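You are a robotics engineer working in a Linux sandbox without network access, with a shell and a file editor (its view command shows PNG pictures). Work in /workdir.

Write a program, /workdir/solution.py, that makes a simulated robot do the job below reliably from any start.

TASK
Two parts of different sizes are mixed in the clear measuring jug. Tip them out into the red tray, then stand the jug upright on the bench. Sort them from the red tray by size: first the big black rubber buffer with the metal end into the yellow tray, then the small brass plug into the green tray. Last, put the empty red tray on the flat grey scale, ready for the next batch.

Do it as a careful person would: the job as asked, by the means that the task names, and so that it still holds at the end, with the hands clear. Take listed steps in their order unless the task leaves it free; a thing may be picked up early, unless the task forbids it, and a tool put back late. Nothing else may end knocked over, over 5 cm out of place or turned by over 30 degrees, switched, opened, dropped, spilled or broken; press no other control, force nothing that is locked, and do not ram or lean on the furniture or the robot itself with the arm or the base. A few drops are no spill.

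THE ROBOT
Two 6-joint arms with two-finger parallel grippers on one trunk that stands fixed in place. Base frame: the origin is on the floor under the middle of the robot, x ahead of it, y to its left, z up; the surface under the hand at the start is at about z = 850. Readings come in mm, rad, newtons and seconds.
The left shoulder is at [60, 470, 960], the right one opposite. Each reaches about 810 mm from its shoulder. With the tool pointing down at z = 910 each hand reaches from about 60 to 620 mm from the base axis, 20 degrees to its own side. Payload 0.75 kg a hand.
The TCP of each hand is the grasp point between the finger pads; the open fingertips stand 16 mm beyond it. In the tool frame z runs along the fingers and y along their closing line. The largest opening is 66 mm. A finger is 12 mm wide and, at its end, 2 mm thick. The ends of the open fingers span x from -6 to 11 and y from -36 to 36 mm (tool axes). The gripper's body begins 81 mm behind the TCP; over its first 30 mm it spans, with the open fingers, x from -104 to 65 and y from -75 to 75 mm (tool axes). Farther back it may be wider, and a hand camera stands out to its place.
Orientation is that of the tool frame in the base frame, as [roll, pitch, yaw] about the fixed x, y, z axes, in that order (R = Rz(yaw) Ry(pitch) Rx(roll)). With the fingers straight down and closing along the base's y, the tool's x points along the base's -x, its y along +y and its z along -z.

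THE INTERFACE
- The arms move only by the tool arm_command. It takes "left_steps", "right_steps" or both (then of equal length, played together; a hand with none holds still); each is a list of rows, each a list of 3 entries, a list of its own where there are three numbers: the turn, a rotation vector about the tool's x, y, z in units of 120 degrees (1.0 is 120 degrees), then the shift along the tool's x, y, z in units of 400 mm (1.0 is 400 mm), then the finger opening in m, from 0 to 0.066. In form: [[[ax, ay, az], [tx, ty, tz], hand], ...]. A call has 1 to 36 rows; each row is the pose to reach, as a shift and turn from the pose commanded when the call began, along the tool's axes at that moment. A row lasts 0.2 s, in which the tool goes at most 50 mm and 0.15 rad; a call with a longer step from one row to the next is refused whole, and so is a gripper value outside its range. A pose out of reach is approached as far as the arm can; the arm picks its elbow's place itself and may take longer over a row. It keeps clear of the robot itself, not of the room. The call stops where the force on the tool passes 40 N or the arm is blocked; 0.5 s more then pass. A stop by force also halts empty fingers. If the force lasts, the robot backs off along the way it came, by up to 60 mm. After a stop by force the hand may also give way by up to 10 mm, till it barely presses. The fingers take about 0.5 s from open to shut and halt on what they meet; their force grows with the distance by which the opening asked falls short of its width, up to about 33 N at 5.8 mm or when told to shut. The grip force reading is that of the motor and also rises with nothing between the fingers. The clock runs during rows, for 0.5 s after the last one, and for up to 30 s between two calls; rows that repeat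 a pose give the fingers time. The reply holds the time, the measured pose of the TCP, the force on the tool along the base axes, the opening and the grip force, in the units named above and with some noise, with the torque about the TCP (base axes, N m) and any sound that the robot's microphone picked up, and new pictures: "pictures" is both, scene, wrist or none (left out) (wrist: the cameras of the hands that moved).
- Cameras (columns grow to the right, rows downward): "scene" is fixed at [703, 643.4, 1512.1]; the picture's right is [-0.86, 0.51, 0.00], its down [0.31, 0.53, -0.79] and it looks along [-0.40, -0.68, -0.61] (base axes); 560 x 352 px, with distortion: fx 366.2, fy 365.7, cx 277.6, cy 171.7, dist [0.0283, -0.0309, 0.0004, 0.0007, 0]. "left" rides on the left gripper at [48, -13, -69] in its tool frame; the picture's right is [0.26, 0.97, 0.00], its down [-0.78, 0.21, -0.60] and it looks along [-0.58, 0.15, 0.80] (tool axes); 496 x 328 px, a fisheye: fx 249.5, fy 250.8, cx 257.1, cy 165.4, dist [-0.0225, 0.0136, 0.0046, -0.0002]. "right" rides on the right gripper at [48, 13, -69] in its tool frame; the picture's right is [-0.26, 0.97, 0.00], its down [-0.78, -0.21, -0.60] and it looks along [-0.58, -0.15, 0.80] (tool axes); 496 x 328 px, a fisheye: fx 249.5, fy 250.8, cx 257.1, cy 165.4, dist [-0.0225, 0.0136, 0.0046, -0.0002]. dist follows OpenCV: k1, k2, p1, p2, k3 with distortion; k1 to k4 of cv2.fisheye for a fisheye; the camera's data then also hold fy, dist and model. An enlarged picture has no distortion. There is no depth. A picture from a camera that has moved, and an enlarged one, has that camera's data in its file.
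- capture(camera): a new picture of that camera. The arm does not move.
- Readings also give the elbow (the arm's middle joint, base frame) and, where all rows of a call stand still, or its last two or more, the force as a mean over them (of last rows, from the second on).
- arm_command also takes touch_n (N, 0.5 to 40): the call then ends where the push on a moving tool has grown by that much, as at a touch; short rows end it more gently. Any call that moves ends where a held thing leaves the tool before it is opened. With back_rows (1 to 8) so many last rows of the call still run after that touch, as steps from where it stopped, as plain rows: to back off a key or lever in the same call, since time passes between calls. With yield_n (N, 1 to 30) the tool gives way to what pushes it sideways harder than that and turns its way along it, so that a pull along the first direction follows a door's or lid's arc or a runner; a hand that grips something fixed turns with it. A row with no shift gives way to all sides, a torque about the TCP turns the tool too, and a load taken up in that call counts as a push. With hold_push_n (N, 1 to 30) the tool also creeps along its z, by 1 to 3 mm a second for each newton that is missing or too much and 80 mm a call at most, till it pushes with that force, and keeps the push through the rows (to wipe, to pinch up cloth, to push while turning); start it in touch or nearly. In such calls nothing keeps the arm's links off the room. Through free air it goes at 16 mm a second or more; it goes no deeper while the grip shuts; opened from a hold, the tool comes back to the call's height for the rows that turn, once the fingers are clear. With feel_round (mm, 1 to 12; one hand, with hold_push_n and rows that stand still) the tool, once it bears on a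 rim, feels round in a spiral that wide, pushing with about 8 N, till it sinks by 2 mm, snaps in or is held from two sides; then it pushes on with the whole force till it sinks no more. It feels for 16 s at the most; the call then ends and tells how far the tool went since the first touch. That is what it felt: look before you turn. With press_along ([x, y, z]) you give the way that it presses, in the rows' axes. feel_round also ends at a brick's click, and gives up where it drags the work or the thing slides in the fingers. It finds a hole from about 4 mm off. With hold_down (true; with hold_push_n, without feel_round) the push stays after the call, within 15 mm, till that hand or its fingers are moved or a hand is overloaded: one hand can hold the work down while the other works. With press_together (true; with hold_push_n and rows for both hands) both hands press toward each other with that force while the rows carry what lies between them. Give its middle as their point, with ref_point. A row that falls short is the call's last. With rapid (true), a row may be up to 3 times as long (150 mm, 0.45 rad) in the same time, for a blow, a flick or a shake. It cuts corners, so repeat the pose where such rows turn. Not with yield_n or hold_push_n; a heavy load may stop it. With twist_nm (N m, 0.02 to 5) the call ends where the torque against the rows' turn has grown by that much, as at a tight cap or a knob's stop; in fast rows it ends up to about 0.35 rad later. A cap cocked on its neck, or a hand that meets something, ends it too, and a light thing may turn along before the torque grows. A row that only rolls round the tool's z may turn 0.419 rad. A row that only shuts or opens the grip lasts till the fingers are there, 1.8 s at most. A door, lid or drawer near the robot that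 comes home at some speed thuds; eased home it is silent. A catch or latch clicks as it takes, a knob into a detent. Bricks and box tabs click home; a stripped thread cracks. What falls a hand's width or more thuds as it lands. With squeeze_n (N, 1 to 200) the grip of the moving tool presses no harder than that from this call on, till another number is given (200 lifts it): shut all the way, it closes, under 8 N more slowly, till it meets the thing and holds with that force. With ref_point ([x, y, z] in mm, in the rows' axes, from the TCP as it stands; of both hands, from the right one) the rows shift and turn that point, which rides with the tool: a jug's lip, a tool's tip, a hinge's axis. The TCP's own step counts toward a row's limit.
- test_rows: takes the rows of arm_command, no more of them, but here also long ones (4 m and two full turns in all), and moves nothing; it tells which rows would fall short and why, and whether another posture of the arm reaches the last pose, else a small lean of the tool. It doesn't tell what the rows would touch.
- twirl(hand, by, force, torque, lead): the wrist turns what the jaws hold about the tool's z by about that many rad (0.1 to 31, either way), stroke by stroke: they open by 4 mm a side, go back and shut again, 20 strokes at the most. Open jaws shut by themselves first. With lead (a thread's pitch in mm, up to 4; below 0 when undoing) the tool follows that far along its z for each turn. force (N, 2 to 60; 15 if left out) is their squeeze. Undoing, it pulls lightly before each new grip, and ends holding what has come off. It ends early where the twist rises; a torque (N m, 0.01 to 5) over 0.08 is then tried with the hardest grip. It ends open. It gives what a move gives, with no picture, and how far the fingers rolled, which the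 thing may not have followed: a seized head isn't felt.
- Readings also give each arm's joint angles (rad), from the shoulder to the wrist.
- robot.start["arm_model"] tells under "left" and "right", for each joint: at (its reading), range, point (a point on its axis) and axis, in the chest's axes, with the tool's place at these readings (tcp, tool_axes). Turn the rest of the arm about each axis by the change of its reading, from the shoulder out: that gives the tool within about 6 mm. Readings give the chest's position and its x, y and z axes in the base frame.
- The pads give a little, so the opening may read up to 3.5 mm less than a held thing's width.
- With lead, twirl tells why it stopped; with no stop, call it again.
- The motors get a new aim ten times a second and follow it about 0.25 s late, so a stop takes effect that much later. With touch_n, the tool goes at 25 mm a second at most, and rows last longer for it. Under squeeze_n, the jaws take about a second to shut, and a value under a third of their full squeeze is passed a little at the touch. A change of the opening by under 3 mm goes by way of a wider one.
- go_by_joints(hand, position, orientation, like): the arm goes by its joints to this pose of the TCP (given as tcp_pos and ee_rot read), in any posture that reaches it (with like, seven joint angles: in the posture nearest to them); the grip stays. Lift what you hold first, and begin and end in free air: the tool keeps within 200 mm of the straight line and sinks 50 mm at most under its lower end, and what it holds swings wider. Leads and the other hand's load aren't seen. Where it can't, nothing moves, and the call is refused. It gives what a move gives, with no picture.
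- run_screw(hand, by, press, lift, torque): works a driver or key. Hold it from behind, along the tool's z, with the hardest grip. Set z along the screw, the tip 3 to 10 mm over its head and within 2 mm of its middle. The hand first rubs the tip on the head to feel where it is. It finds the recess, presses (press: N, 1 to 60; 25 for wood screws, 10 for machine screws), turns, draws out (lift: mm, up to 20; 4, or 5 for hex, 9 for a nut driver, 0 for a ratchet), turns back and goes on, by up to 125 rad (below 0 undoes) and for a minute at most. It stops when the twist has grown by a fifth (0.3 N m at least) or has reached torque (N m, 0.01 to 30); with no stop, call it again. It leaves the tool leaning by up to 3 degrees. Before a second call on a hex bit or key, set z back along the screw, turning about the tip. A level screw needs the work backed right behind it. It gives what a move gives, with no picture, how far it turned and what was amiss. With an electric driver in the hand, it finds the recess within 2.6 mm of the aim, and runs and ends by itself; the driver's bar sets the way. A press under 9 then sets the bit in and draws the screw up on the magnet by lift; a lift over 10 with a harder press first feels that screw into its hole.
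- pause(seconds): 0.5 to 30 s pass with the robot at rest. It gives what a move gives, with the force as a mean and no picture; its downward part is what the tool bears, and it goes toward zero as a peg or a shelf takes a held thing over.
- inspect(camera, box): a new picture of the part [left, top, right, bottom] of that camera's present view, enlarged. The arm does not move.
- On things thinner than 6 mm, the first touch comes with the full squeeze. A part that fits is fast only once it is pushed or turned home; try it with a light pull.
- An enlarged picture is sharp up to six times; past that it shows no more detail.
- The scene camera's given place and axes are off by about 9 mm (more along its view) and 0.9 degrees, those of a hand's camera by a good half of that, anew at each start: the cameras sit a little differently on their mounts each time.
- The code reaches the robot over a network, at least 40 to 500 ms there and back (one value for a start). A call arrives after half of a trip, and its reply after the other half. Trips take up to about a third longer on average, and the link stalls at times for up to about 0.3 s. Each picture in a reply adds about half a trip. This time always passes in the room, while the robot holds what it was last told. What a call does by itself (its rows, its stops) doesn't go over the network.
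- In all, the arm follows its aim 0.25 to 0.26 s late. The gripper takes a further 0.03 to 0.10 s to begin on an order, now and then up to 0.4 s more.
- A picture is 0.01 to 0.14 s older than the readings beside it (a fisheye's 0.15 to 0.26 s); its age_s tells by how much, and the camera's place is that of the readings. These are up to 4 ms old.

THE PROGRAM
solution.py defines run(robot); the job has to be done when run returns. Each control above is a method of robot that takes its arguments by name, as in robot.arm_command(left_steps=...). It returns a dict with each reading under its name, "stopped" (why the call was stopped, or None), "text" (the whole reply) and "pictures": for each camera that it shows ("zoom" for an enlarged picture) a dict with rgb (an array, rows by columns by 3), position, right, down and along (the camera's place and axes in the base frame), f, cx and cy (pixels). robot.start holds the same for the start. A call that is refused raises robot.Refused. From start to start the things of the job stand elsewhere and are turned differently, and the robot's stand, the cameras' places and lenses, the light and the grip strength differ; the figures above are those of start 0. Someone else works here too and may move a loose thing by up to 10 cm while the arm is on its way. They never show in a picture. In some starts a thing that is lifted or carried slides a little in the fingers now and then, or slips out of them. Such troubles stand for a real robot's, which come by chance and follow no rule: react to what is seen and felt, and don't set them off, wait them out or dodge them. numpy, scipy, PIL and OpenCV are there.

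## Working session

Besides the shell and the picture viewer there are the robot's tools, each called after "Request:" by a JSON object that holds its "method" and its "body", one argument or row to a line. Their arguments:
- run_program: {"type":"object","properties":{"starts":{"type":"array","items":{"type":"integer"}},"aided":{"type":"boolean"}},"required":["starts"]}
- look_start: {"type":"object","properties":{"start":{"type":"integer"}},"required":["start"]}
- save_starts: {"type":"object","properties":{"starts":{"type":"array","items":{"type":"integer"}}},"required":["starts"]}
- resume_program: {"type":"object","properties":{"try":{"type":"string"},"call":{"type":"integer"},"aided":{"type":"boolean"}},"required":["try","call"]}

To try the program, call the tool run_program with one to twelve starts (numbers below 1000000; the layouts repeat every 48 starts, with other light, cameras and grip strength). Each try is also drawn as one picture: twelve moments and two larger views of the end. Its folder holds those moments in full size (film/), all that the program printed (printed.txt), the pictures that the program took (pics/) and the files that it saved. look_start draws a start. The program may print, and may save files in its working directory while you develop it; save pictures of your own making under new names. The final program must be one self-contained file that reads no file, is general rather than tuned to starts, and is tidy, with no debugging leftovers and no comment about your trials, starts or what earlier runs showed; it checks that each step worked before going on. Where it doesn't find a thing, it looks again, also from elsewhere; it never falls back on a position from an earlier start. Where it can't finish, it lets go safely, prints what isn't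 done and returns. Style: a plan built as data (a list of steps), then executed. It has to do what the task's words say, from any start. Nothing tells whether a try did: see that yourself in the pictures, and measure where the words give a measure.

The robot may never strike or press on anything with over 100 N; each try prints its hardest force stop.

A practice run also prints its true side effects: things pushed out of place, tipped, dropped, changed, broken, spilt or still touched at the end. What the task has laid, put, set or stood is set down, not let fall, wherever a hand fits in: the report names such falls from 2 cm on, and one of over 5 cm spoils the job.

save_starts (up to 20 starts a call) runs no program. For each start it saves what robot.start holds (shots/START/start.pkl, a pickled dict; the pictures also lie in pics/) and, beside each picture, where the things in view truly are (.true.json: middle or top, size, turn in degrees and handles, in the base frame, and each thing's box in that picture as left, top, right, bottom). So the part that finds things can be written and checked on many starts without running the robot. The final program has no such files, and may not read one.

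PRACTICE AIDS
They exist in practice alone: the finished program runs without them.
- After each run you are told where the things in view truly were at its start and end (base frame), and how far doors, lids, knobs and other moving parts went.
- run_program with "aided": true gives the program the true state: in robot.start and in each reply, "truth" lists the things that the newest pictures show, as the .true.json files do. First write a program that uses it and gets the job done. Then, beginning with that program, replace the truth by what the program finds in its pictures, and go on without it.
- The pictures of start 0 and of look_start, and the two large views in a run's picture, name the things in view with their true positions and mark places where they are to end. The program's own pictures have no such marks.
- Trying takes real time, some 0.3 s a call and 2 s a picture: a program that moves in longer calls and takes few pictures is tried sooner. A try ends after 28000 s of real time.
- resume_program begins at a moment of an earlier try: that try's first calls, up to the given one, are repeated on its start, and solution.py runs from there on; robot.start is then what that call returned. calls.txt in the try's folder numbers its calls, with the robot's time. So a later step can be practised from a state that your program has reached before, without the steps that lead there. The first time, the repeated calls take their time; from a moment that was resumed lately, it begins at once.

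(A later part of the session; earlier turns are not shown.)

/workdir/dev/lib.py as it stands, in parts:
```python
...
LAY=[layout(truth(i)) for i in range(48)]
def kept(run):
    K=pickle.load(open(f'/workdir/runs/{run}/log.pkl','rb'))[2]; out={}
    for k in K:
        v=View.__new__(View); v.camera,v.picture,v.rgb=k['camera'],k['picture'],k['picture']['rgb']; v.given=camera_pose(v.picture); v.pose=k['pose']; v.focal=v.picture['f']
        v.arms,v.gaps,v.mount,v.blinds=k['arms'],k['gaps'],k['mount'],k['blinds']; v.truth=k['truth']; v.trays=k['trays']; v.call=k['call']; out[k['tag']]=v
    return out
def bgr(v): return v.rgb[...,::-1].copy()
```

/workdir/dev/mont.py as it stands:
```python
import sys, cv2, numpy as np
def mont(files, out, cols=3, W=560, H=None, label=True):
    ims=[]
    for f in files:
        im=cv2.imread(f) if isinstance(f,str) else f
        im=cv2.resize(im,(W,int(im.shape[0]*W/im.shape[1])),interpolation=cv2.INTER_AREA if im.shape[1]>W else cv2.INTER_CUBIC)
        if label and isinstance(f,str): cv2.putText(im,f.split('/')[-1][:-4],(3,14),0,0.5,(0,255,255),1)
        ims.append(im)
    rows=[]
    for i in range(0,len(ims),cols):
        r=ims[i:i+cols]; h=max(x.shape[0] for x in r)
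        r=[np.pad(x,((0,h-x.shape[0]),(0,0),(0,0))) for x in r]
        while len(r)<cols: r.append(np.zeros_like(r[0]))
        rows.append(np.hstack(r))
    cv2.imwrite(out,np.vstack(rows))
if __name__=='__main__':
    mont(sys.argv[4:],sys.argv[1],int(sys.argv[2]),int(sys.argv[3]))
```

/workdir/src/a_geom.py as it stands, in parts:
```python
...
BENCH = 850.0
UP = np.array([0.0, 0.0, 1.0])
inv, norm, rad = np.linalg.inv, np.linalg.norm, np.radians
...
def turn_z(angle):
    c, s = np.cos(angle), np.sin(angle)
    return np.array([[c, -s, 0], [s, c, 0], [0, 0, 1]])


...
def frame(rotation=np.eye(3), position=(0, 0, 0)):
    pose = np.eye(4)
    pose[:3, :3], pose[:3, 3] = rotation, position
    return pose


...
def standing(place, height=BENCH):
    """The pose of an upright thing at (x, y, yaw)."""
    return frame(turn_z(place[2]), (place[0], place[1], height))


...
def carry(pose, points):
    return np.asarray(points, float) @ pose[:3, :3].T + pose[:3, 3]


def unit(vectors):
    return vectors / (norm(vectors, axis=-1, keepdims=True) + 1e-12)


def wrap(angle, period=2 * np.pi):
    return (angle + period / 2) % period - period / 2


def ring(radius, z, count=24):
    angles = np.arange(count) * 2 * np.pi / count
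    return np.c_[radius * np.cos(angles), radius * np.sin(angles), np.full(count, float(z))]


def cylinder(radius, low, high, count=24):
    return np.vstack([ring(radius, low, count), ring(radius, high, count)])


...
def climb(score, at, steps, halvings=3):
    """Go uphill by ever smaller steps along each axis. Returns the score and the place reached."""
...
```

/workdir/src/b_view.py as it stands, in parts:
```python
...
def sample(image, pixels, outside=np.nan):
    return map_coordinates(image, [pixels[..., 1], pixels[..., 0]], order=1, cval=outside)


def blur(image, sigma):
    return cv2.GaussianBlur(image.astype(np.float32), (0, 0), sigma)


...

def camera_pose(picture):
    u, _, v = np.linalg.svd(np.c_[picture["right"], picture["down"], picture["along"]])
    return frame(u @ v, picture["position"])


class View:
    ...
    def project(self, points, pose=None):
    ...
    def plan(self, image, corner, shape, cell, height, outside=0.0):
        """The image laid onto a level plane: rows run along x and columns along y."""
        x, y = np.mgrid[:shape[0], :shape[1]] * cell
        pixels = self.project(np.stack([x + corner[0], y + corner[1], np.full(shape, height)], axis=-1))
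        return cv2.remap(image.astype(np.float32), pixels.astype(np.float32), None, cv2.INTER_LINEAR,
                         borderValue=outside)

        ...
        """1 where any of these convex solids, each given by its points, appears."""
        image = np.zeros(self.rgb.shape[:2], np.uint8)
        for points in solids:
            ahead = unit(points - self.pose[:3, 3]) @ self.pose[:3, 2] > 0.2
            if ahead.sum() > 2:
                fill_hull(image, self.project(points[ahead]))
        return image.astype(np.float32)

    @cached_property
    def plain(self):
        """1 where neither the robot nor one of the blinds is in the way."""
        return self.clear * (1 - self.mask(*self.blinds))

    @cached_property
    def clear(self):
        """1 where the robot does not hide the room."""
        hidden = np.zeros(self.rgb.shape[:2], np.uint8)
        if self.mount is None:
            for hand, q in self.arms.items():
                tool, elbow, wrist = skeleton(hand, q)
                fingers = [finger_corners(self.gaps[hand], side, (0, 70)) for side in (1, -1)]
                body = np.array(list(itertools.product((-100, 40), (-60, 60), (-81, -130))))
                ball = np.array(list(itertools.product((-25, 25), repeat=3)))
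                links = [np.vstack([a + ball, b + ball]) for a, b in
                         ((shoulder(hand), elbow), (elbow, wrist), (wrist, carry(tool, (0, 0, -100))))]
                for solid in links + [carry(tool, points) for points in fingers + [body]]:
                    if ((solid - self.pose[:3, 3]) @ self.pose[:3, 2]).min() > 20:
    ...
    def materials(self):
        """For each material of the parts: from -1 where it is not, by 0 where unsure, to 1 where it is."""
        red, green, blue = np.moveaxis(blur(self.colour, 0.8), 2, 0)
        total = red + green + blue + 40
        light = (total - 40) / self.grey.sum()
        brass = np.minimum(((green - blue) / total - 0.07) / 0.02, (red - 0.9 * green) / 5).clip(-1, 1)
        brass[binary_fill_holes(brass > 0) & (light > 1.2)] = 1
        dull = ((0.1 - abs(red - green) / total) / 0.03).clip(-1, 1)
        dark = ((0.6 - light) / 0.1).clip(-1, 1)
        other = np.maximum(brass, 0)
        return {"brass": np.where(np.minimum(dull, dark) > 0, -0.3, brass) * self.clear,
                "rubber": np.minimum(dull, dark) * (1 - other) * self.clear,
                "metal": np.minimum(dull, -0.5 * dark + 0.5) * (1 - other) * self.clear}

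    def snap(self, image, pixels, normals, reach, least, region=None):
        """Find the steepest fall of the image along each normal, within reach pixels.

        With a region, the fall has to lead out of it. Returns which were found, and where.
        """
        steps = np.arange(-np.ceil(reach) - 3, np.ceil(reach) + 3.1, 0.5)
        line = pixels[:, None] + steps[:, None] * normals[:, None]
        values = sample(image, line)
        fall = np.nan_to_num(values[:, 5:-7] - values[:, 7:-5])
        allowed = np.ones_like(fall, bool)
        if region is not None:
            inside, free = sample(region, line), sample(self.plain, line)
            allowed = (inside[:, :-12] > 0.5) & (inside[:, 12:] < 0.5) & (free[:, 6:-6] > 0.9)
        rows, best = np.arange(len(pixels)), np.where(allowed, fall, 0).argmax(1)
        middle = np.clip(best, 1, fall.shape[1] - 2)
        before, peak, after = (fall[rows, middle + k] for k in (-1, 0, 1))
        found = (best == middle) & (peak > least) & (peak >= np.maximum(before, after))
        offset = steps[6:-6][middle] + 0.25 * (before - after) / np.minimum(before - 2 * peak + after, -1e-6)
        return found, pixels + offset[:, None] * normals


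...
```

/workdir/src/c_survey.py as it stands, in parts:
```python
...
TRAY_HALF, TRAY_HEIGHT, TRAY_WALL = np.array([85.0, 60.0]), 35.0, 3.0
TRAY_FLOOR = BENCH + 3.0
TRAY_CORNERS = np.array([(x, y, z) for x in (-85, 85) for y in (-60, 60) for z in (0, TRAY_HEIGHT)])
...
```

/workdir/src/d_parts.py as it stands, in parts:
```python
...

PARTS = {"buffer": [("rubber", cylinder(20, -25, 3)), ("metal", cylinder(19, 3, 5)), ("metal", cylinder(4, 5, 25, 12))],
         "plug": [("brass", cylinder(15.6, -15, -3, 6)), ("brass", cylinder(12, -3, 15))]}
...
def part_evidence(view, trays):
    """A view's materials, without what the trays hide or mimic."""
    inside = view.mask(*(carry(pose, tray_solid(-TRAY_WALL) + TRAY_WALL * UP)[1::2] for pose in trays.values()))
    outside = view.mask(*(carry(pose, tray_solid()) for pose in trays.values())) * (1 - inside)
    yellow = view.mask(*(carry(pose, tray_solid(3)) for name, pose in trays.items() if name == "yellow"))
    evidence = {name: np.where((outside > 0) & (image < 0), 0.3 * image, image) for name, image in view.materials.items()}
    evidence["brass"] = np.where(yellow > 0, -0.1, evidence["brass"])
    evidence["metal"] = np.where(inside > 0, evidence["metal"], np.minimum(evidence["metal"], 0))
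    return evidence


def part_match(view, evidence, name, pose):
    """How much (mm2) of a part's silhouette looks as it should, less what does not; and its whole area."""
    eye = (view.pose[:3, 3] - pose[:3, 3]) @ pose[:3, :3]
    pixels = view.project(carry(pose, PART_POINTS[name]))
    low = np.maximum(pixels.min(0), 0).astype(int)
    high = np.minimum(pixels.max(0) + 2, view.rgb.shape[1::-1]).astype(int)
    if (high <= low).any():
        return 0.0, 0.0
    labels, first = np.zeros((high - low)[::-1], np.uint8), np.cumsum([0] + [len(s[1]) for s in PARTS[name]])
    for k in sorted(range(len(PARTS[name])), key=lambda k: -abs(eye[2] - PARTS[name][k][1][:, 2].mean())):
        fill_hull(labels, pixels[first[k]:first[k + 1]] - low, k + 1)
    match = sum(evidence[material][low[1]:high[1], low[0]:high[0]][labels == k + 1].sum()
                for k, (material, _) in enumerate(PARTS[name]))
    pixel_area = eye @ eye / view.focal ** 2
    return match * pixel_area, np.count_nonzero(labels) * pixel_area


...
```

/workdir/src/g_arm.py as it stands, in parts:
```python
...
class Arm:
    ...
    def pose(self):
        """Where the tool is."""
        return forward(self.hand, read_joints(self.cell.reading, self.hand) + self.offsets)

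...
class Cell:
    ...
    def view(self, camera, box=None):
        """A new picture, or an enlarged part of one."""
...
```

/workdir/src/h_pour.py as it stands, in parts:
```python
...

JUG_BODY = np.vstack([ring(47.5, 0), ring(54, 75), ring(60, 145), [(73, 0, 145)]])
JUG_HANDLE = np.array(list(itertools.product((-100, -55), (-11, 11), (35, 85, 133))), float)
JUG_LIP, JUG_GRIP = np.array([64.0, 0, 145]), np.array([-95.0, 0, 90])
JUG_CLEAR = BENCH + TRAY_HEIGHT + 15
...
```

View /workdir/dev/m.png

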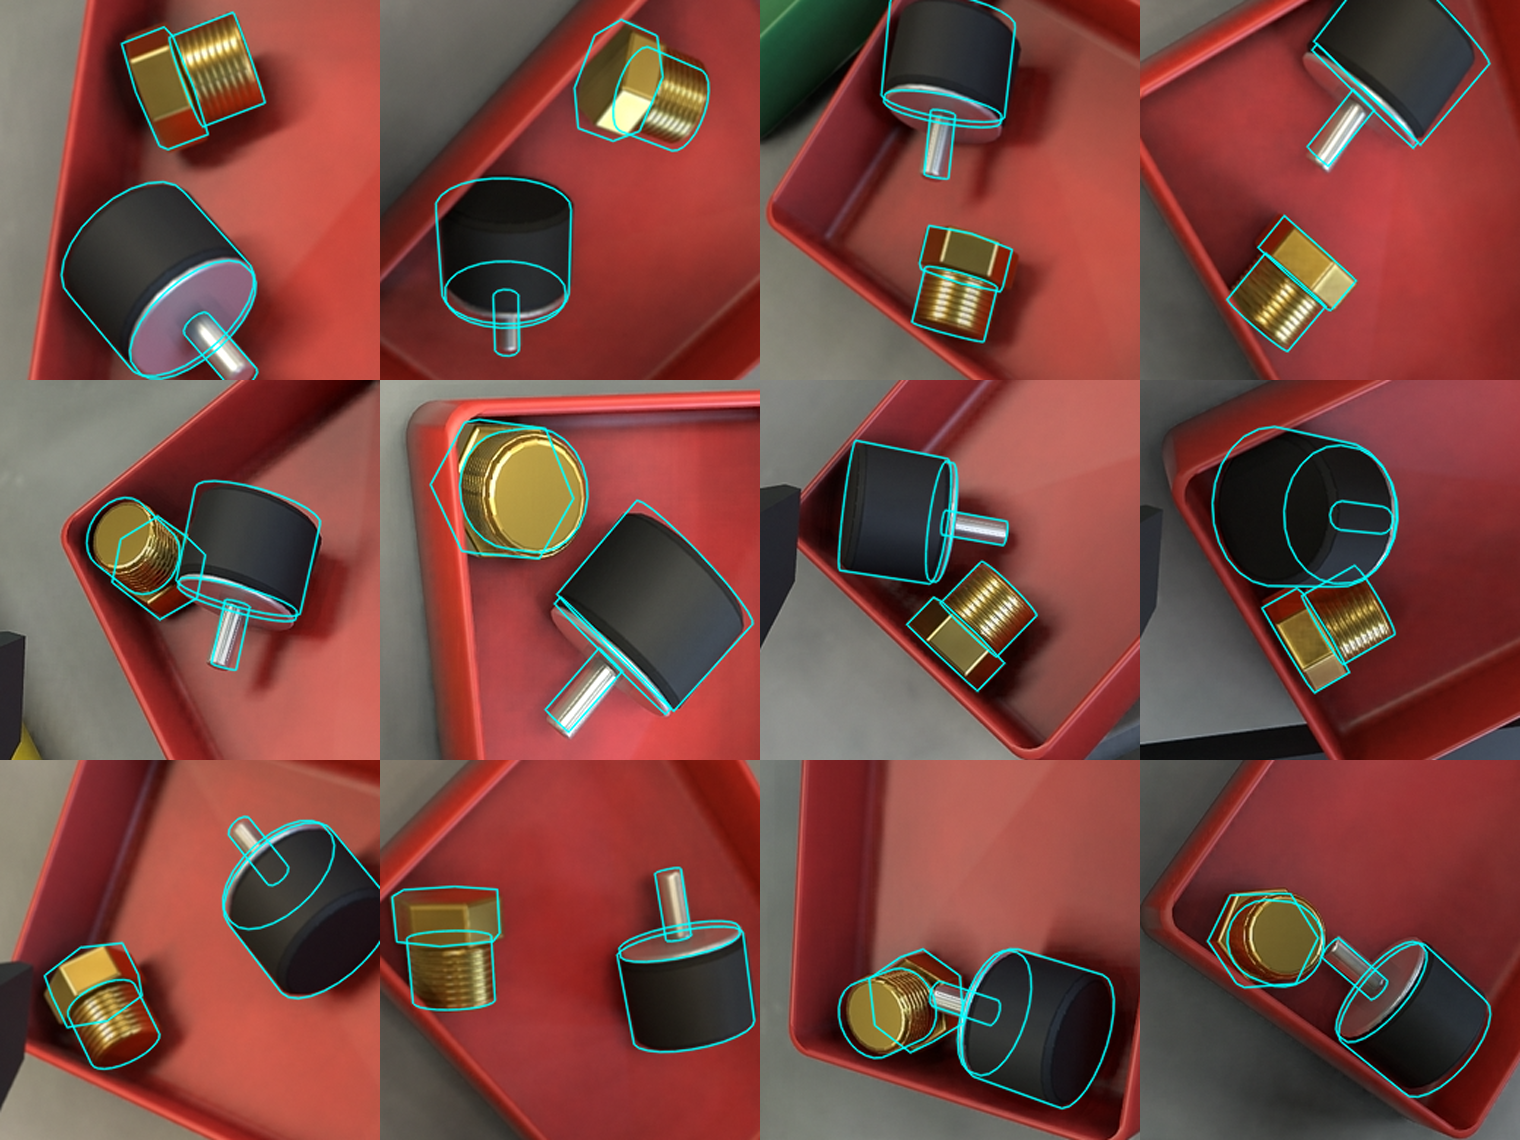

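```bash
cd /workdir; python - <<'E'
p='src/b_view.py'; s=open(p).read()
a=s.index('        other = np.maximum(brass, 0)'); b=s.index('    def snap(self')
s=s[:a]+'''        rubber, metal = np.minimum(dull, dark), np.minimum(dull, 0.5 - 0.5 * dark)
        free = self.clear * (1 - brass.clip(0))
        return {"brass": np.where(rubber > 0, -0.3, brass) * self.clear, "rubber": rubber * free,
                "metal": metal * free, "mirror": (metal.clip(0) - 0.3 * rubber.clip(0)) * free}

'''+s[b:]
open(p,'w').write(s)
p='src/d_parts.py'; s=open(p).read()
s=s.replace('("metal", cylinder(19, 3, 5))','("mirror", cylinder(19, 3, 5))')
s=s.replace('''    evidence["metal"] = np.where(inside > 0, evidence["metal"], np.minimum(evidence["metal"], 0))
''','''    for name in ("metal", "mirror"):
        evidence[name] = np.minimum(evidence[name], inside)
''')
open(p,'w').write(s)
p='src/c_survey.py'; s=open(p).read()
s=s.replace("TRAY_FLOOR = BENCH + 3.0","TRAY_FLOOR = BENCH + 4.0")
open(p,'w').write(s)
E
cd dev; python t9.py; cat > t8.py <<'E'
from lib import *
ims=[]
for k,t in ((0,'parts0'),(31,'parts0'),(42,'parts0'),(31,'parts2')):
    K=kept(f'008_start{k}'); v=K[t+'z']; v.grey=K[t].grey; E=part_evidence(v,v.trays)
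    G=lambda x:cv2.cvtColor(np.clip(x*127+128,0,255).astype(np.uint8),cv2.COLOR_GRAY2BGR)
    ims+=[bgr(v),G(E['brass']),G(E['rubber']),G(E['metal'])]
mont(ims,'m.png',4,330)
E
python t8.py
```

```text
0 buffer 5 q 0.68 err [-3.25 -0.25  0.  ] tilt 90 90 1.9s [177. 178. 169.]
0 plug 1 q 0.37 err [-2.5  -0.75  0.41] tilt 94 95 1.3s [177. 178. 169.]
4 buffer 5 q 0.63 err [-0.75  0.5  -0.03] tilt 90 90 2.0s [146. 148. 143.]
4 plug 1 q 0.66 err [-1.    0.5   0.43] tilt 94 93 1.1s [146. 148. 143.]
6 buffer 2 q 0.71 err [-0.75  1.    0.  ] tilt 90 90 1.8s [202. 207. 198.]
6 plug 1 q 0.61 err [-0.5   0.25  1.26] tilt 5 0 1.1s [202. 207. 198.]
19 buffer 3 q 0.76 err [-2.   -0.75  0.56] tilt 124 126 1.8s [165. 170. 169.]
19 plug 1 q 0.73 err [-1.   -0.    0.62] tilt 97 95 1.2s [165. 170. 169.]
31 buffer 3 q 0.62 err [-0.25  0.75  0.  ] tilt 90 90 1.9s [203. 197. 182.]
31 plug 1 q 0.45 err [-0.5   0.75  0.47] tilt 93 95 1.3s [203. 197. 182.]
42 buffer 3 q 0.56 err [-0.25  4.5   0.  ] tilt 90 90 1.5s [142. 150. 147.]
42 plug 1 q 0.59 err [-0.5   5.75  1.52] tilt 6 0 1.1s [142. 150. 147.]
```

View /workdir/dev/m.png

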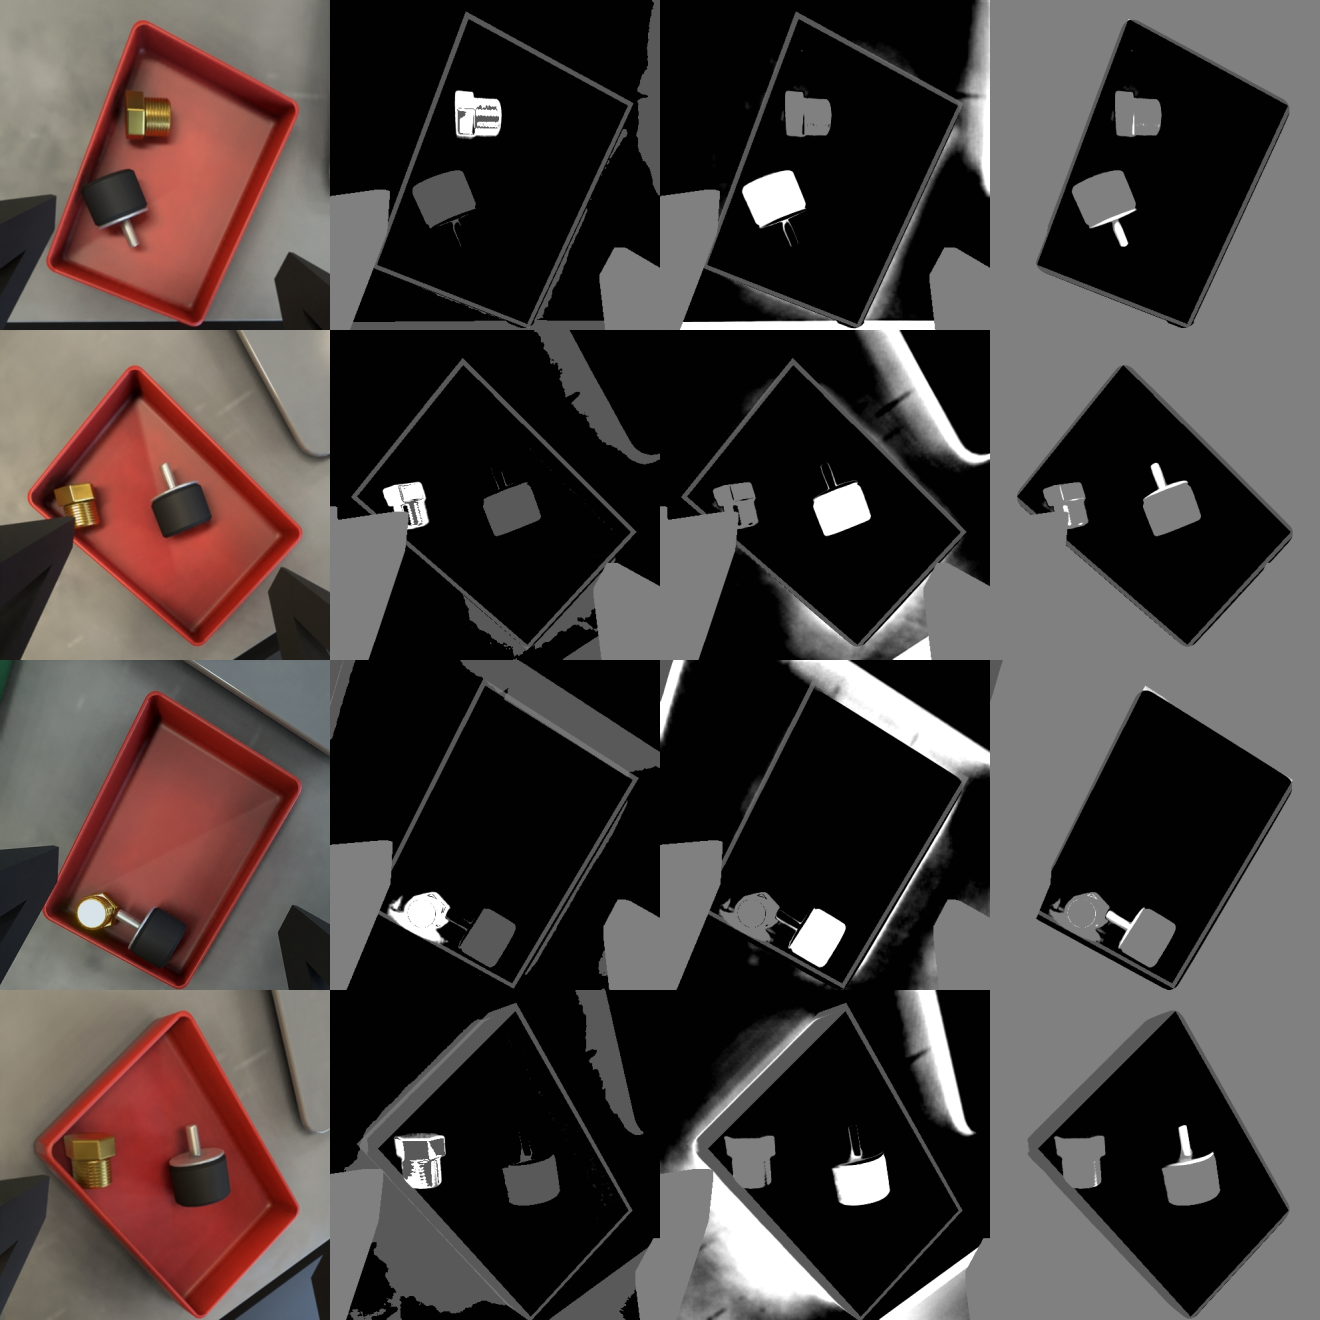

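```bash
cd /workdir; python - <<'E'
p='src/b_view.py'; s=open(p).read()
a=s.index('        brass = np.minimum(((green'); b=s.index('    def snap(self')
s=s[:a]+'''        brass = np.minimum(((green - blue) / total - 0.08) / 0.02, (red - 0.9 * green) / 5).clip(-1, 1)
        brass[binary_fill_holes(brass > 0) & (light > 1.0)] = 1
        dull = ((0.1 - abs(red - green) / total) / 0.03).clip(-1, 1)
        dark = ((0.6 - light) / 0.1).clip(-1, 1)
        free = self.clear * (1 - brass.clip(0))
        rubber, metal = np.minimum(dull, dark) * free, np.minimum(dull, 0.5 - 0.5 * dark) * free
        return {"brass": (brass + 0.7 * rubber.clip(0)).clip(-1, 1) * self.clear, "rubber": rubber,
                "black": np.minimum(dull, ((0.36 - light) / 0.08).clip(-1, 1)) * free,
                "metal": metal, "mirror": metal.clip(0) - 0.3 * rubber.clip(0)}

'''+s[b:]
open(p,'w').write(s)
p='src/d_parts.py'; s=open(p).read()
a=s.index('    evidence = {name: np.where((outside'); b=s.index('def part_match')
s=s[:a]+'''    seen = view.materials
    evidence = {"brass": np.where(yellow > 0, -0.1, seen["brass"]),
                "rubber": np.where(inside > 0, seen["rubber"], seen["black"]),
                "metal": np.minimum(seen["metal"], inside), "mirror": np.minimum(seen["mirror"], inside)}
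    return {name: np.where((outside > 0) & (image < 0), 0.3 * image, image) for name, image in evidence.items()}


'''+s[b:]
open(p,'w').write(s)
E
cd dev; python t9.py; cat > t8.py <<'E'
from lib import *
ims=[]
for k in (0,4,6,19,31,42):
    K=kept(f'008_start{k}'); ims+=[bgr(K[t]) for t in ('scenejug','jug0z','jug1z','jug2z')]
mont(ims,'m.png',8,240)
mont(ims[:16],'m.png',4,380)
E
python t8.py
```

```text
0 buffer 1 q 0.68 err [-3.25 -0.25  0.  ] tilt 90 90 2.4s [177. 178. 169.]
0 plug 1 q 0.64 err [-2.75 -1.    0.41] tilt 94 95 1.2s [177. 178. 169.]
4 buffer 2 q 0.63 err [-0.75  0.5  -0.03] tilt 90 90 2.0s [146. 148. 143.]
4 plug 1 q 0.80 err [-1.    0.25  0.27] tilt 95 93 1.0s [146. 148. 143.]
6 buffer 1 q 0.71 err [-0.75  1.    0.  ] tilt 90 90 1.6s [202. 207. 198.]
6 plug 1 q 0.77 err [-0.5  0.5  0. ] tilt 0 0 1.0s [202. 207. 198.]
19 buffer 3 q 0.76 err [-2.   -0.75  0.56] tilt 124 126 1.8s [165. 170. 169.]
19 plug 1 q 0.84 err [-1.25 -0.    0.47] tilt 96 95 1.1s [165. 170. 169.]
31 buffer 1 q 0.62 err [-0.25  0.75  0.  ] tilt 90 90 1.5s [203. 197. 182.]
31 plug 1 q 0.70 err [-0.5   0.75  0.27] tilt 94 95 1.2s [203. 197. 182.]
42 buffer 1 q 0.56 err [-0.25  4.5   0.  ] tilt 90 90 1.8s [142. 150. 147.]
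42 plug 1 q 0.75 err [-0.5   5.5   0.92] tilt 4 0 1.1s [142. 150. 147.]
```

View /workdir/dev/m.png

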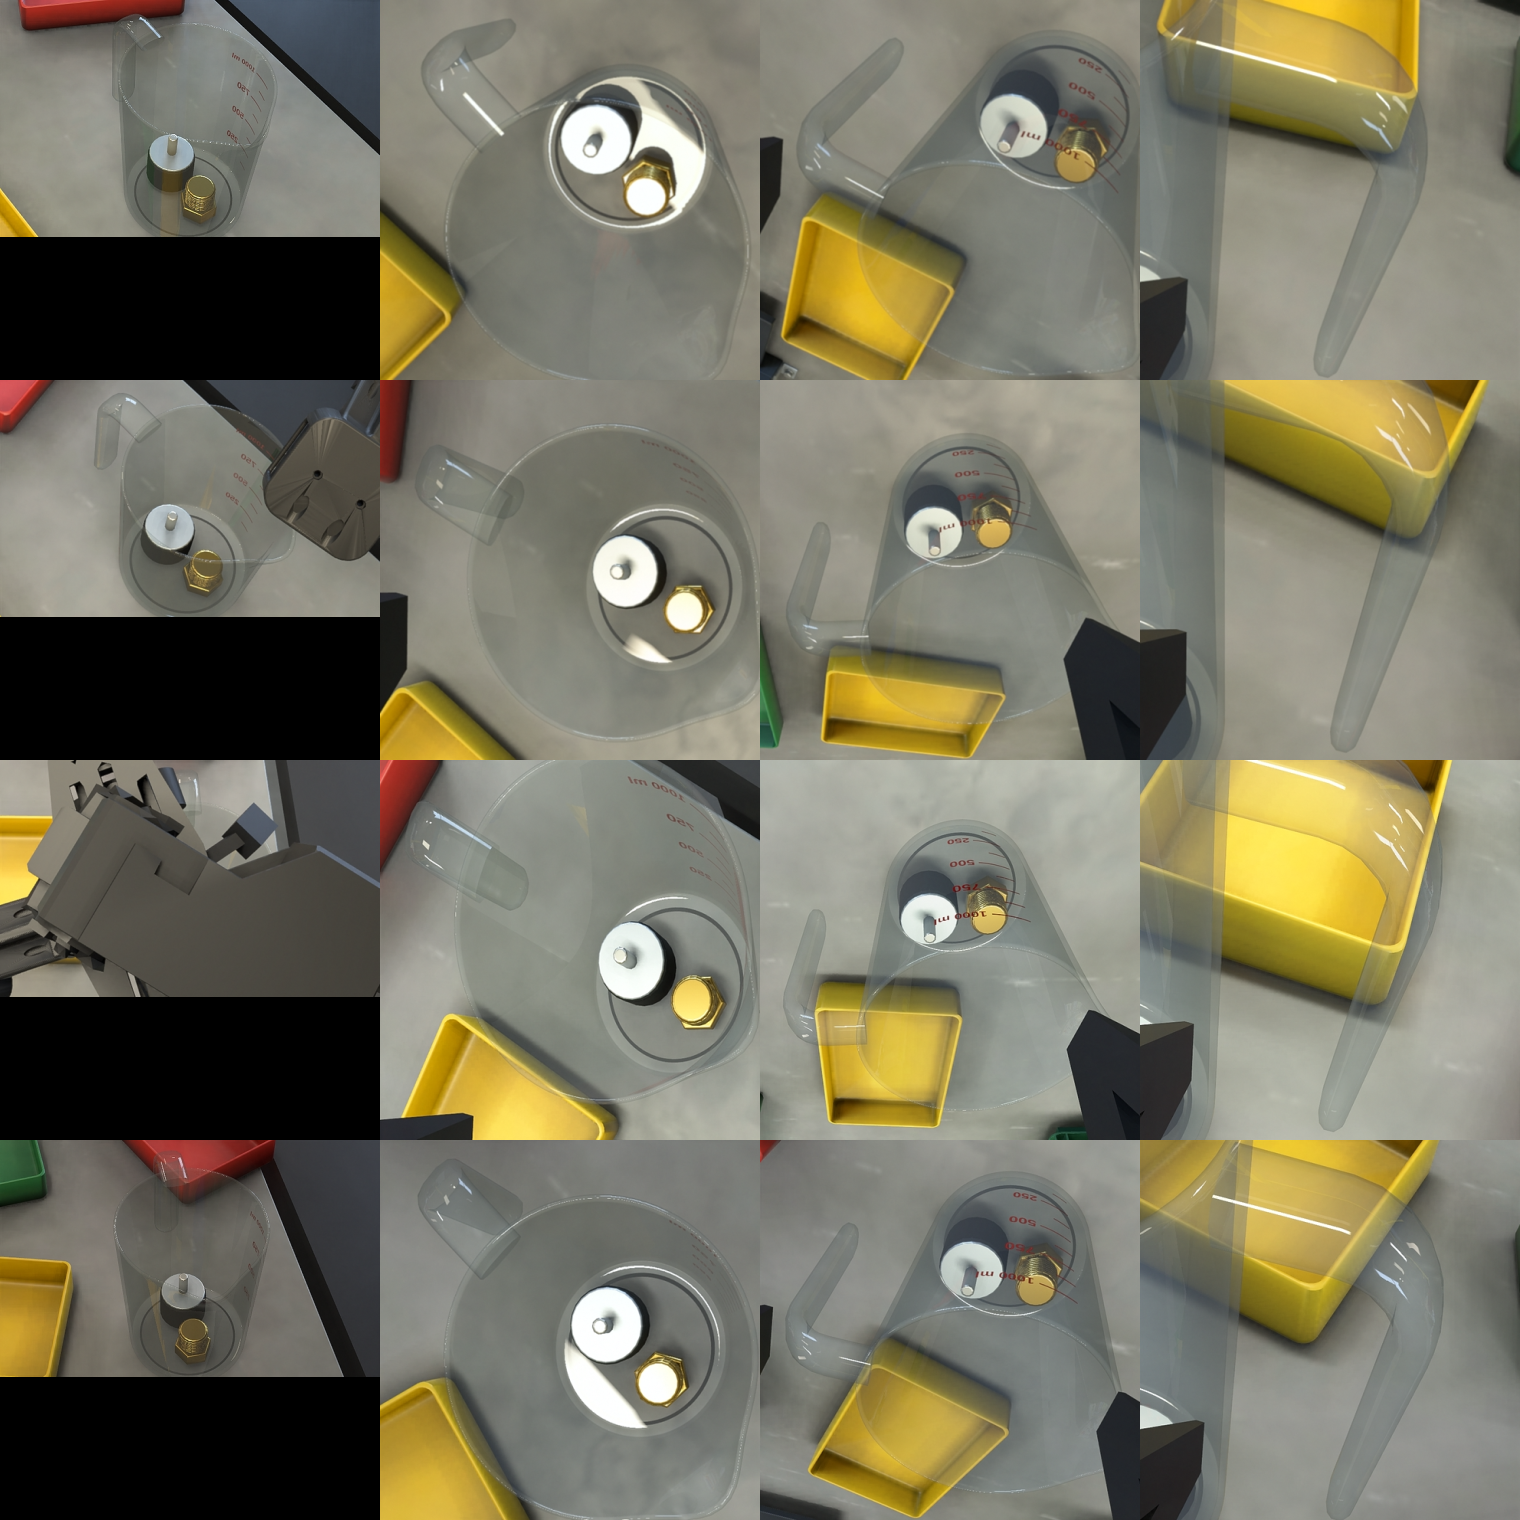

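```bash
cd /workdir/dev; cat > t8.py <<'E'
from lib import *
ims=[]
for k in (0,4,6,19,31,42):
    K=kept(f'008_start{k}'); c=LAY[k]['pan'][:2]
    for t in ('scale0','scale1z','scenescale'):
        v=K[t]; off=np.mean([v.trays[n][:2,3]-LAY[k][n][:2] for n in v.trays],0)
        ims.append(np.dstack([v.plan(v.rgb[...,ch],c+off-[160,130],(300,260),1.0,868) for ch in (2,1,0)]).astype(np.uint8))
mont(ims,'m.png',6,260)
E
python t8.py
```

```text
(no output)
```

View /workdir/dev/m.png

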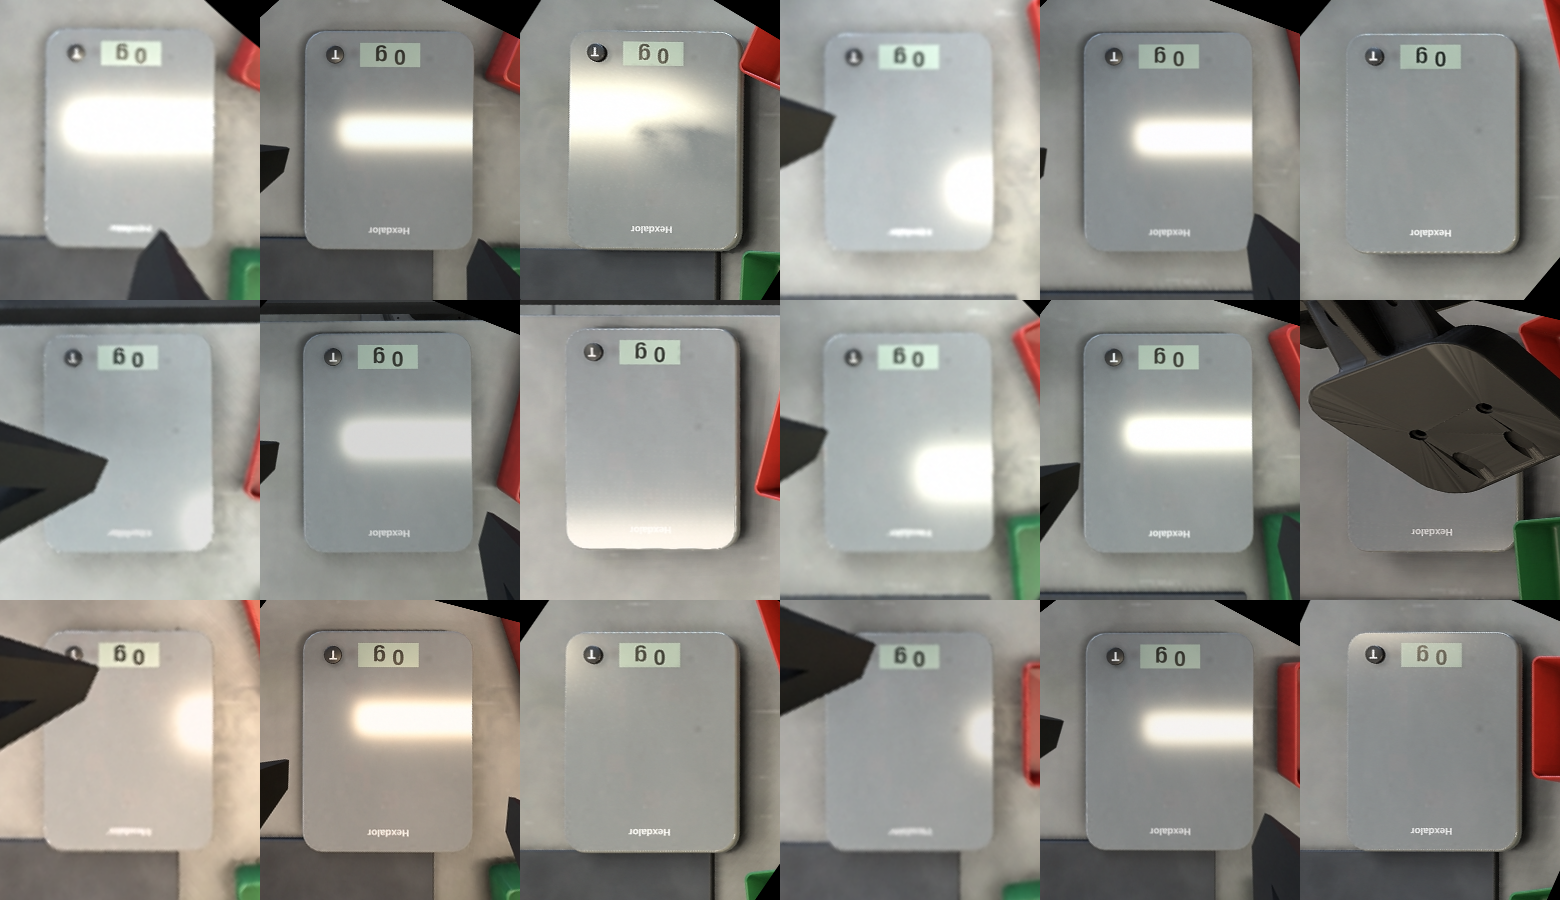

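```bash
cd /workdir; python - <<'E'
p='src/b_view.py'; s=open(p).read()
s=s.replace('''def camera_pose(''','''def edge_field(rgb, valid, spread):
    """Faint and strong edges alike, as complex numbers of length up to 1 at twice their normal's angle."""
    valid = cv2.erode(valid, np.ones((7, 7), np.uint8)) > 0.99
    by_row, by_column = np.gradient(blur(np.log(rgb + 30.0), 1.0), axis=(0, 1))
    slope = by_column + 1j * by_row
    power = (abs(slope) ** 2).sum(2) * valid
    noise = np.median(power[valid]) if valid.any() else 0
    field = (slope ** 2).sum(2) * valid / (blur(power, 3) + 2 * noise + 1e-7)
    field = sum(part * (blur(image, spread) - blur(image, 3 * spread + 3)) for part, image in ((1, field.real), (1j, field.imag)))
    return (field / np.maximum(abs(field), 0.5)).astype(np.complex64)


def camera_pose(''')
s=s.replace('''    def snap(self''','''    @cached_property
    def edges(self):
        return edge_field(self.rgb, self.clear, 0.6 + self.focal / 600)

    def support(self, points, along):
        """For points of a line, how well an edge runs along it (up to 1), and whether they are in view."""
        pixels = self.project(points)
        way = (self.project(points + 0.3 * along) - pixels) @ [1, 1j]
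        return -(sample(self.edges, pixels, 0) * np.conj(way / abs(way)) ** 2).real, sample(self.clear, pixels, 0)

    def snap(self''')
open(p,'w').write(s)
E
cat > src/e_shapes.py <<'E'
# ---------------------------------------------------------------- finding the jug and the scale

JUG_BODY = np.vstack([ring(47.5, 0), ring(54, 75), ring(60, 145), [(73, 0, 145)]])
JUG_HANDLE = np.array(list(itertools.product((-100, -55), (-11, 11), (35, 85, 133))), float)
HANDLE_PATH = np.array([(-62, 0, 127.5), (-78, 0, 127.5), (-89, 0, 122), (-95, 0, 108), (-94, 0, 75), (-92.5, 0, 42)])
SCALE_TOP, SCALE_BUTTON = BENCH + 18, np.array([-104.0, -55.0, 0])


def stroke(corners, step):
    """Points and directions along a line through the corners."""
    corners = np.asarray(corners, float)
    lengths = np.r_[0, np.cumsum(norm(np.diff(corners, axis=0), axis=1))]
    marks = np.linspace(0, lengths[-1], round(lengths[-1] / step) + 1)
    ends = np.stack([np.interp(marks, lengths, column) for column in corners.T], axis=1)
    return np.stack([(ends[1:] + ends[:-1]) / 2, unit(np.diff(ends, axis=0))])


def loop(corners, step=4):
    return stroke(np.vstack([corners, corners[:1]]), step)


def rounded(low, high, radius):
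    """The corners of a level rectangle with rounded corners."""
    arcs = ring(radius, 0, 32).reshape(4, 8, 3)
    (x0, y0), (x1, y1) = np.add(low, radius), np.subtract(high, radius)
    return np.vstack([arc + (x, y, 0) for arc, (x, y) in zip(arcs, ((x1, y1), (x0, y1), (x0, y0), (x1, y0)))])


JUG_RINGS = [loop(ring(40, 4, 48)), loop(ring(47, 4, 48), 8), loop(ring(60, 145, 48), 8)]
SCALE_LINES = np.hstack([loop(rounded((-128, -85), (92, 85), 20), 6), loop(rounded((-117, -30), (-93, 30), 0.5), 3),
                         loop(ring(10, 0) + SCALE_BUTTON, 3)])


def spot_shape(views, lines, height, yaws, middle, reach):
    """Places (x, y, yaw) near a middle where the views' edges follow some level lines, the best first."""
    cell = 2.0
    half = int(max(norm(line[0][:, :2], axis=1).max() for line in lines) / cell) + 2
    corner, shape = middle[:2] - reach - half * cell, (int(2 * reach / cell) + 2 * half,) * 2
    fields = {}
    for z in {line[0][0, 2] for line in lines}:
        fields[z] = 0
        for view in views:
            density = view.focal / norm(np.r_[middle[:2], height] - view.pose[:3, 3])
            rgb, valid = (view.plan(image, corner, shape, cell, height + z)
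                          for image in (blur(view.rgb, 0.4 * cell * density), view.clear))
            fields[z] = fields[z] + edge_field(rgb, valid, 1.2)
    scores = np.zeros((len(yaws), *shape), np.float32)
    for score, yaw in zip(scores, yaws):
        for line in lines:
            points, along = line @ turn_z(yaw).T
            kernel, field = np.zeros((2 * half + 1,) * 2, np.complex64), fields[points[0, 2]]
            np.add.at(kernel, tuple((points[:, :2] / cell + half).round().astype(int).T), -(along @ [1j, 1, 0]) ** 2)
            score += sum(cv2.filter2D(part(field), -1, part(kernel), borderType=cv2.BORDER_CONSTANT)
                         for part in (np.real, np.imag))
    best = scores.max(0)
    grid = np.stack(np.mgrid[:shape[0], :shape[1]], axis=-1) * cell + corner
    peaks = (best == cv2.dilate(best, np.ones((15, 15), np.uint8))) & (norm(grid - middle[:2], axis=2) < reach)
    places = np.c_[grid[peaks], np.asarray(yaws)[scores.argmax(0)[peaks]]]
    return list(places[np.argsort(-best[peaks])])


def line_support(views, pose, lines_from):
    """The mean support in the views for a thing's lines, which may depend on the eye's place."""
    total, count = 0.0, 8.0
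    for view in views:
        points, along = lines_from(carry(inv(pose), view.pose[:3, 3]))
        support, visible = view.support(carry(pose, points), along @ pose[:3, :3].T)
        total, count = total + support @ visible, count + 0.7 * visible.sum() + 0.3 * len(visible)
    return total / count


def body_lines(eye):
    """The jug's rings and its flanks as seen from an eye, all in the jug's frame."""
    lines, bearing = list(JUG_RINGS), np.arctan2(eye[1], eye[0])
    cosine = (47.5 + eye[2] * 12.5 / 145) / norm(eye[:2])
    if cosine < 0.95:
        for flank in (turn_z(bearing + side * np.arccos(cosine))[:, 0] for side in (1, -1)):
            lines.append(stroke([48 * flank + 8 * UP, 58 * flank + 125 * UP], 6))
    return np.hstack(lines)


def handle_lines(eye):
    """The outline of the jug's handle as seen from an eye, both in the jug's frame."""
    middle, along = stroke(HANDLE_PATH, 4)
    normal, wide = unit(np.cross(along, eye - middle)), np.array([0.0, 1.0, 0.0])
    thick = np.cross(wide, along)
    across = np.stack([5 * (normal * thick).sum(1), 11 * normal @ wide], axis=1)
    edge = unit(across)[:, :1] * 5 * thick + unit(across)[:, 1:] * 11 * wide
    return np.stack([np.vstack([middle + edge, middle - edge]), np.vstack([along, along])])


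def fit_jug(views, places):
    """The best of some rough places for the jug: (x, y, yaw), and the support for its body and handle."""
    def body(place):
        return line_support(views, standing(place), body_lines)

    def handle(place):
        return line_support(views, standing(place), handle_lines)

    _, place = max((climb(body, place, (3, 3, 0), 2) for place in places), key=lambda fit: fit[0])
    place = max((np.r_[place[:2], yaw] for yaw in rad(np.arange(0, 360, 1.5))), key=handle)
    _, place = climb(lambda at: body(at) + handle(at), place, (1, 1, 0.02), 2)
    return place, body(place), handle(place)


def fit_scale(views, places):
    """The best of some rough places for the scale: the support for it, and (x, y, yaw) of its pan."""
    def support(place):
        return line_support(views, standing(place, SCALE_TOP), lambda eye: SCALE_LINES)

    return max((climb(support, place, (3, 3, 0.04), 2) for place in places), key=lambda fit: fit[0])


E
python - <<'E'
p='/workdir/src/h_pour.py'; s=open(p).read()
a=s.index('JUG_BODY ='); b=s.index('JUG_LIP, JUG_GRIP')
open(p,'w').write(s[:a]+s[b:])
E
cat > dev/t10.py <<'E'
from lib import *
ims=[]
def dl(v,P,f,im):
    p,a=f(carry(inv(P),v.pose[:3,3]))
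    for q in v.project(carry(P,p)): cv2.circle(im,tuple((q*8).astype(int)),8,(255,0,255),-1,cv2.LINE_AA,3)
    return im
if __name__=='__main__':
  for k in (0,4,6,19,31,42):
    K=kept(f'008_start{k}'); l=LAY[k]
    def off(v): return np.r_[np.mean([v.trays[n][:2,3]-l[n][:2] for n in ('green','yellow')],0),0]
    t0=time.time(); sp=spot_shape([K['jug0']],JUG_RINGS,BENCH,[0],np.array([400,100.]),400); t1=time.time()
    print(k,'jug spot rank',int(np.argmin([norm(s[:2]-l['jug'][:2]) for s in sp])),'%.1fs'%(t1-t0),end=' ')
    for tags in (['jug0'],['jug0z'],['jug1z'],['jug0z','jug1z'],['emptyz']):
        V=[K[t] for t in tags]; pl,b,h=fit_jug(V,sp[:6] if tags!=['emptyz'] else [l['jug']+off(V[-1])]); e=pl-l['jug']-off(V[-1]); print('| %s %.0f %.0f %.0f° b%.2f h%.2f'%(tags[-1],e[0],e[1],np.degrees(e[2]),b,h),end=' ')
        if tags==['jug0z','jug1z']: ims+=[dl(v,standing(pl),handle_lines,dl(v,standing(pl),body_lines,bgr(v))) for v in V+[K['jug2z']]]+[cv2.cvtColor((abs(V[1].edges)*255).astype(np.uint8),cv2.COLOR_GRAY2BGR)]
    print('%.1fs'%(time.time()-t1))
    t0=time.time(); sp=spot_shape([K['scale0']],[SCALE_LINES],SCALE_TOP,rad(np.arange(0,360,4)),np.array([400,-150.]),350); t1=time.time()
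    print('   scale rank',int(np.argmin([norm(s[:2]-l['pan'][:2]) for s in sp])),'%.1fs'%(t1-t0),end=' ')
    for tags in (['scale0'],['scale1z'],['scenescale']):
        V=[K[t] for t in tags]; b,pl=fit_scale(V,sp[:5]); e=pl[:2]-l['pan'][:2]-off(V[-1])[:2]; print('| %s %.0f %.0f %.0f° %.2f next %.2f'%(tags[-1],e[0],e[1],np.degrees(wrap(pl[2])),b,fit_scale(V,[s for s in sp[:8] if norm(s[:2]-l['pan'][:2])>20])[0]),end=' ')
    print()
  mont(ims[:12],'m.png',4,380)
E
cd dev; python t10.py
```

```text
0 jug spot rank 0 0.4s | jug0 -2 6 -3° b0.40 h0.45 | jug0z -2 2 3° b0.34 h0.57 | jug1z -1 3 1° b0.32 h0.47 | jug1z -1 3 1° b0.29 h0.34 | emptyz 0 1 0° b0.44 h0.41 2.1s
   scale rank 0 3.1s | scale0 -3 -0 -1° 0.82 next 0.47 | scale1z -2 -1 -1° 0.84 next 0.34 | scenescale -3 5 1° 0.74 next 0.45 
4 jug spot rank 0 0.4s | jug0 -2 3 0° b0.42 h0.43 | jug0z -2 4 0° b0.44 h0.45 | jug1z -2 1 1° b0.30 h0.40 | jug1z -2 4 17° b0.32 h0.19 | emptyz 3 -3 -2° b0.35 h0.44 2.2s
   scale rank 0 3.9s | scale0 0 -3 0° 0.76 next 0.47 | scale1z 0 -2 0° 0.82 next 0.49 | scenescale 1 1 1° 0.82 next 0.43 
6 jug spot rank 0 0.3s | jug0 -4 -5 1° b0.38 h0.48 | jug0z -4 1 1° b0.27 h0.49 | jug1z 238 154 -22° b0.17 h0.13 | jug1z -10 -2 -8° b0.09 h0.27 | emptyz 1 4 -1° b0.09 h0.26 2.4s
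   scale rank 0 2.9s | scale0 1 -3 0° 0.56 next 0.48 | scale1z 1 -4 0° 0.84 next 0.29 | scenescale -4 1 1° 0.81 next 0.44 
19 jug spot rank 0 0.3s | jug0 -2 2 0° b0.47 h0.57 | jug0z -3 4 0° b0.25 h0.43 | jug1z -4 3 -3° b0.32 h0.38 | jug1z -3 3 -14° b0.27 h0.20 | emptyz 3 -2 -1° b0.40 h0.42 2.2s
   scale rank 0 3.0s | scale0 1 -2 1° 0.80 next 0.42 | scale1z 1 -3 0° 0.86 next 0.47 | scenescale 47 3 -1° 0.35 next 0.35 
31 jug spot rank 0 0.3s | jug0 -1 -6 1° b0.26 h0.56 | jug0z -4 5 0° b0.28 h0.40 | jug1z 7 2 96° b0.13 h0.25 | jug1z -3 2 0° b0.30 h0.41 | emptyz -3 -0 -4° b0.08 h0.37 3.0s
   scale rank 0 3.6s | scale0 -1 -2 0° 0.73 next 0.42 | scale1z -1 -3 0° 0.87 next 0.52 | scenescale -1 1 1° 0.77 next 0.44 
42 jug spot rank 0 0.4s | jug0 -4 5 1° b0.40 h0.27 | jug0z -3 6 0° b0.36 h0.38 | jug1z -3 1 1° b0.31 h0.42 | jug1z -3 2 1° b0.27 h0.43 | emptyz 2 -2 -15° b0.44 h0.20 2.9s
   scale rank 0 3.9s | scale0 1 -2 1° 0.66 next 0.53 | scale1z 0 -1 0° 0.71 next 0.39 | scenescale -1 3 1° 0.78 next 0.46 
```

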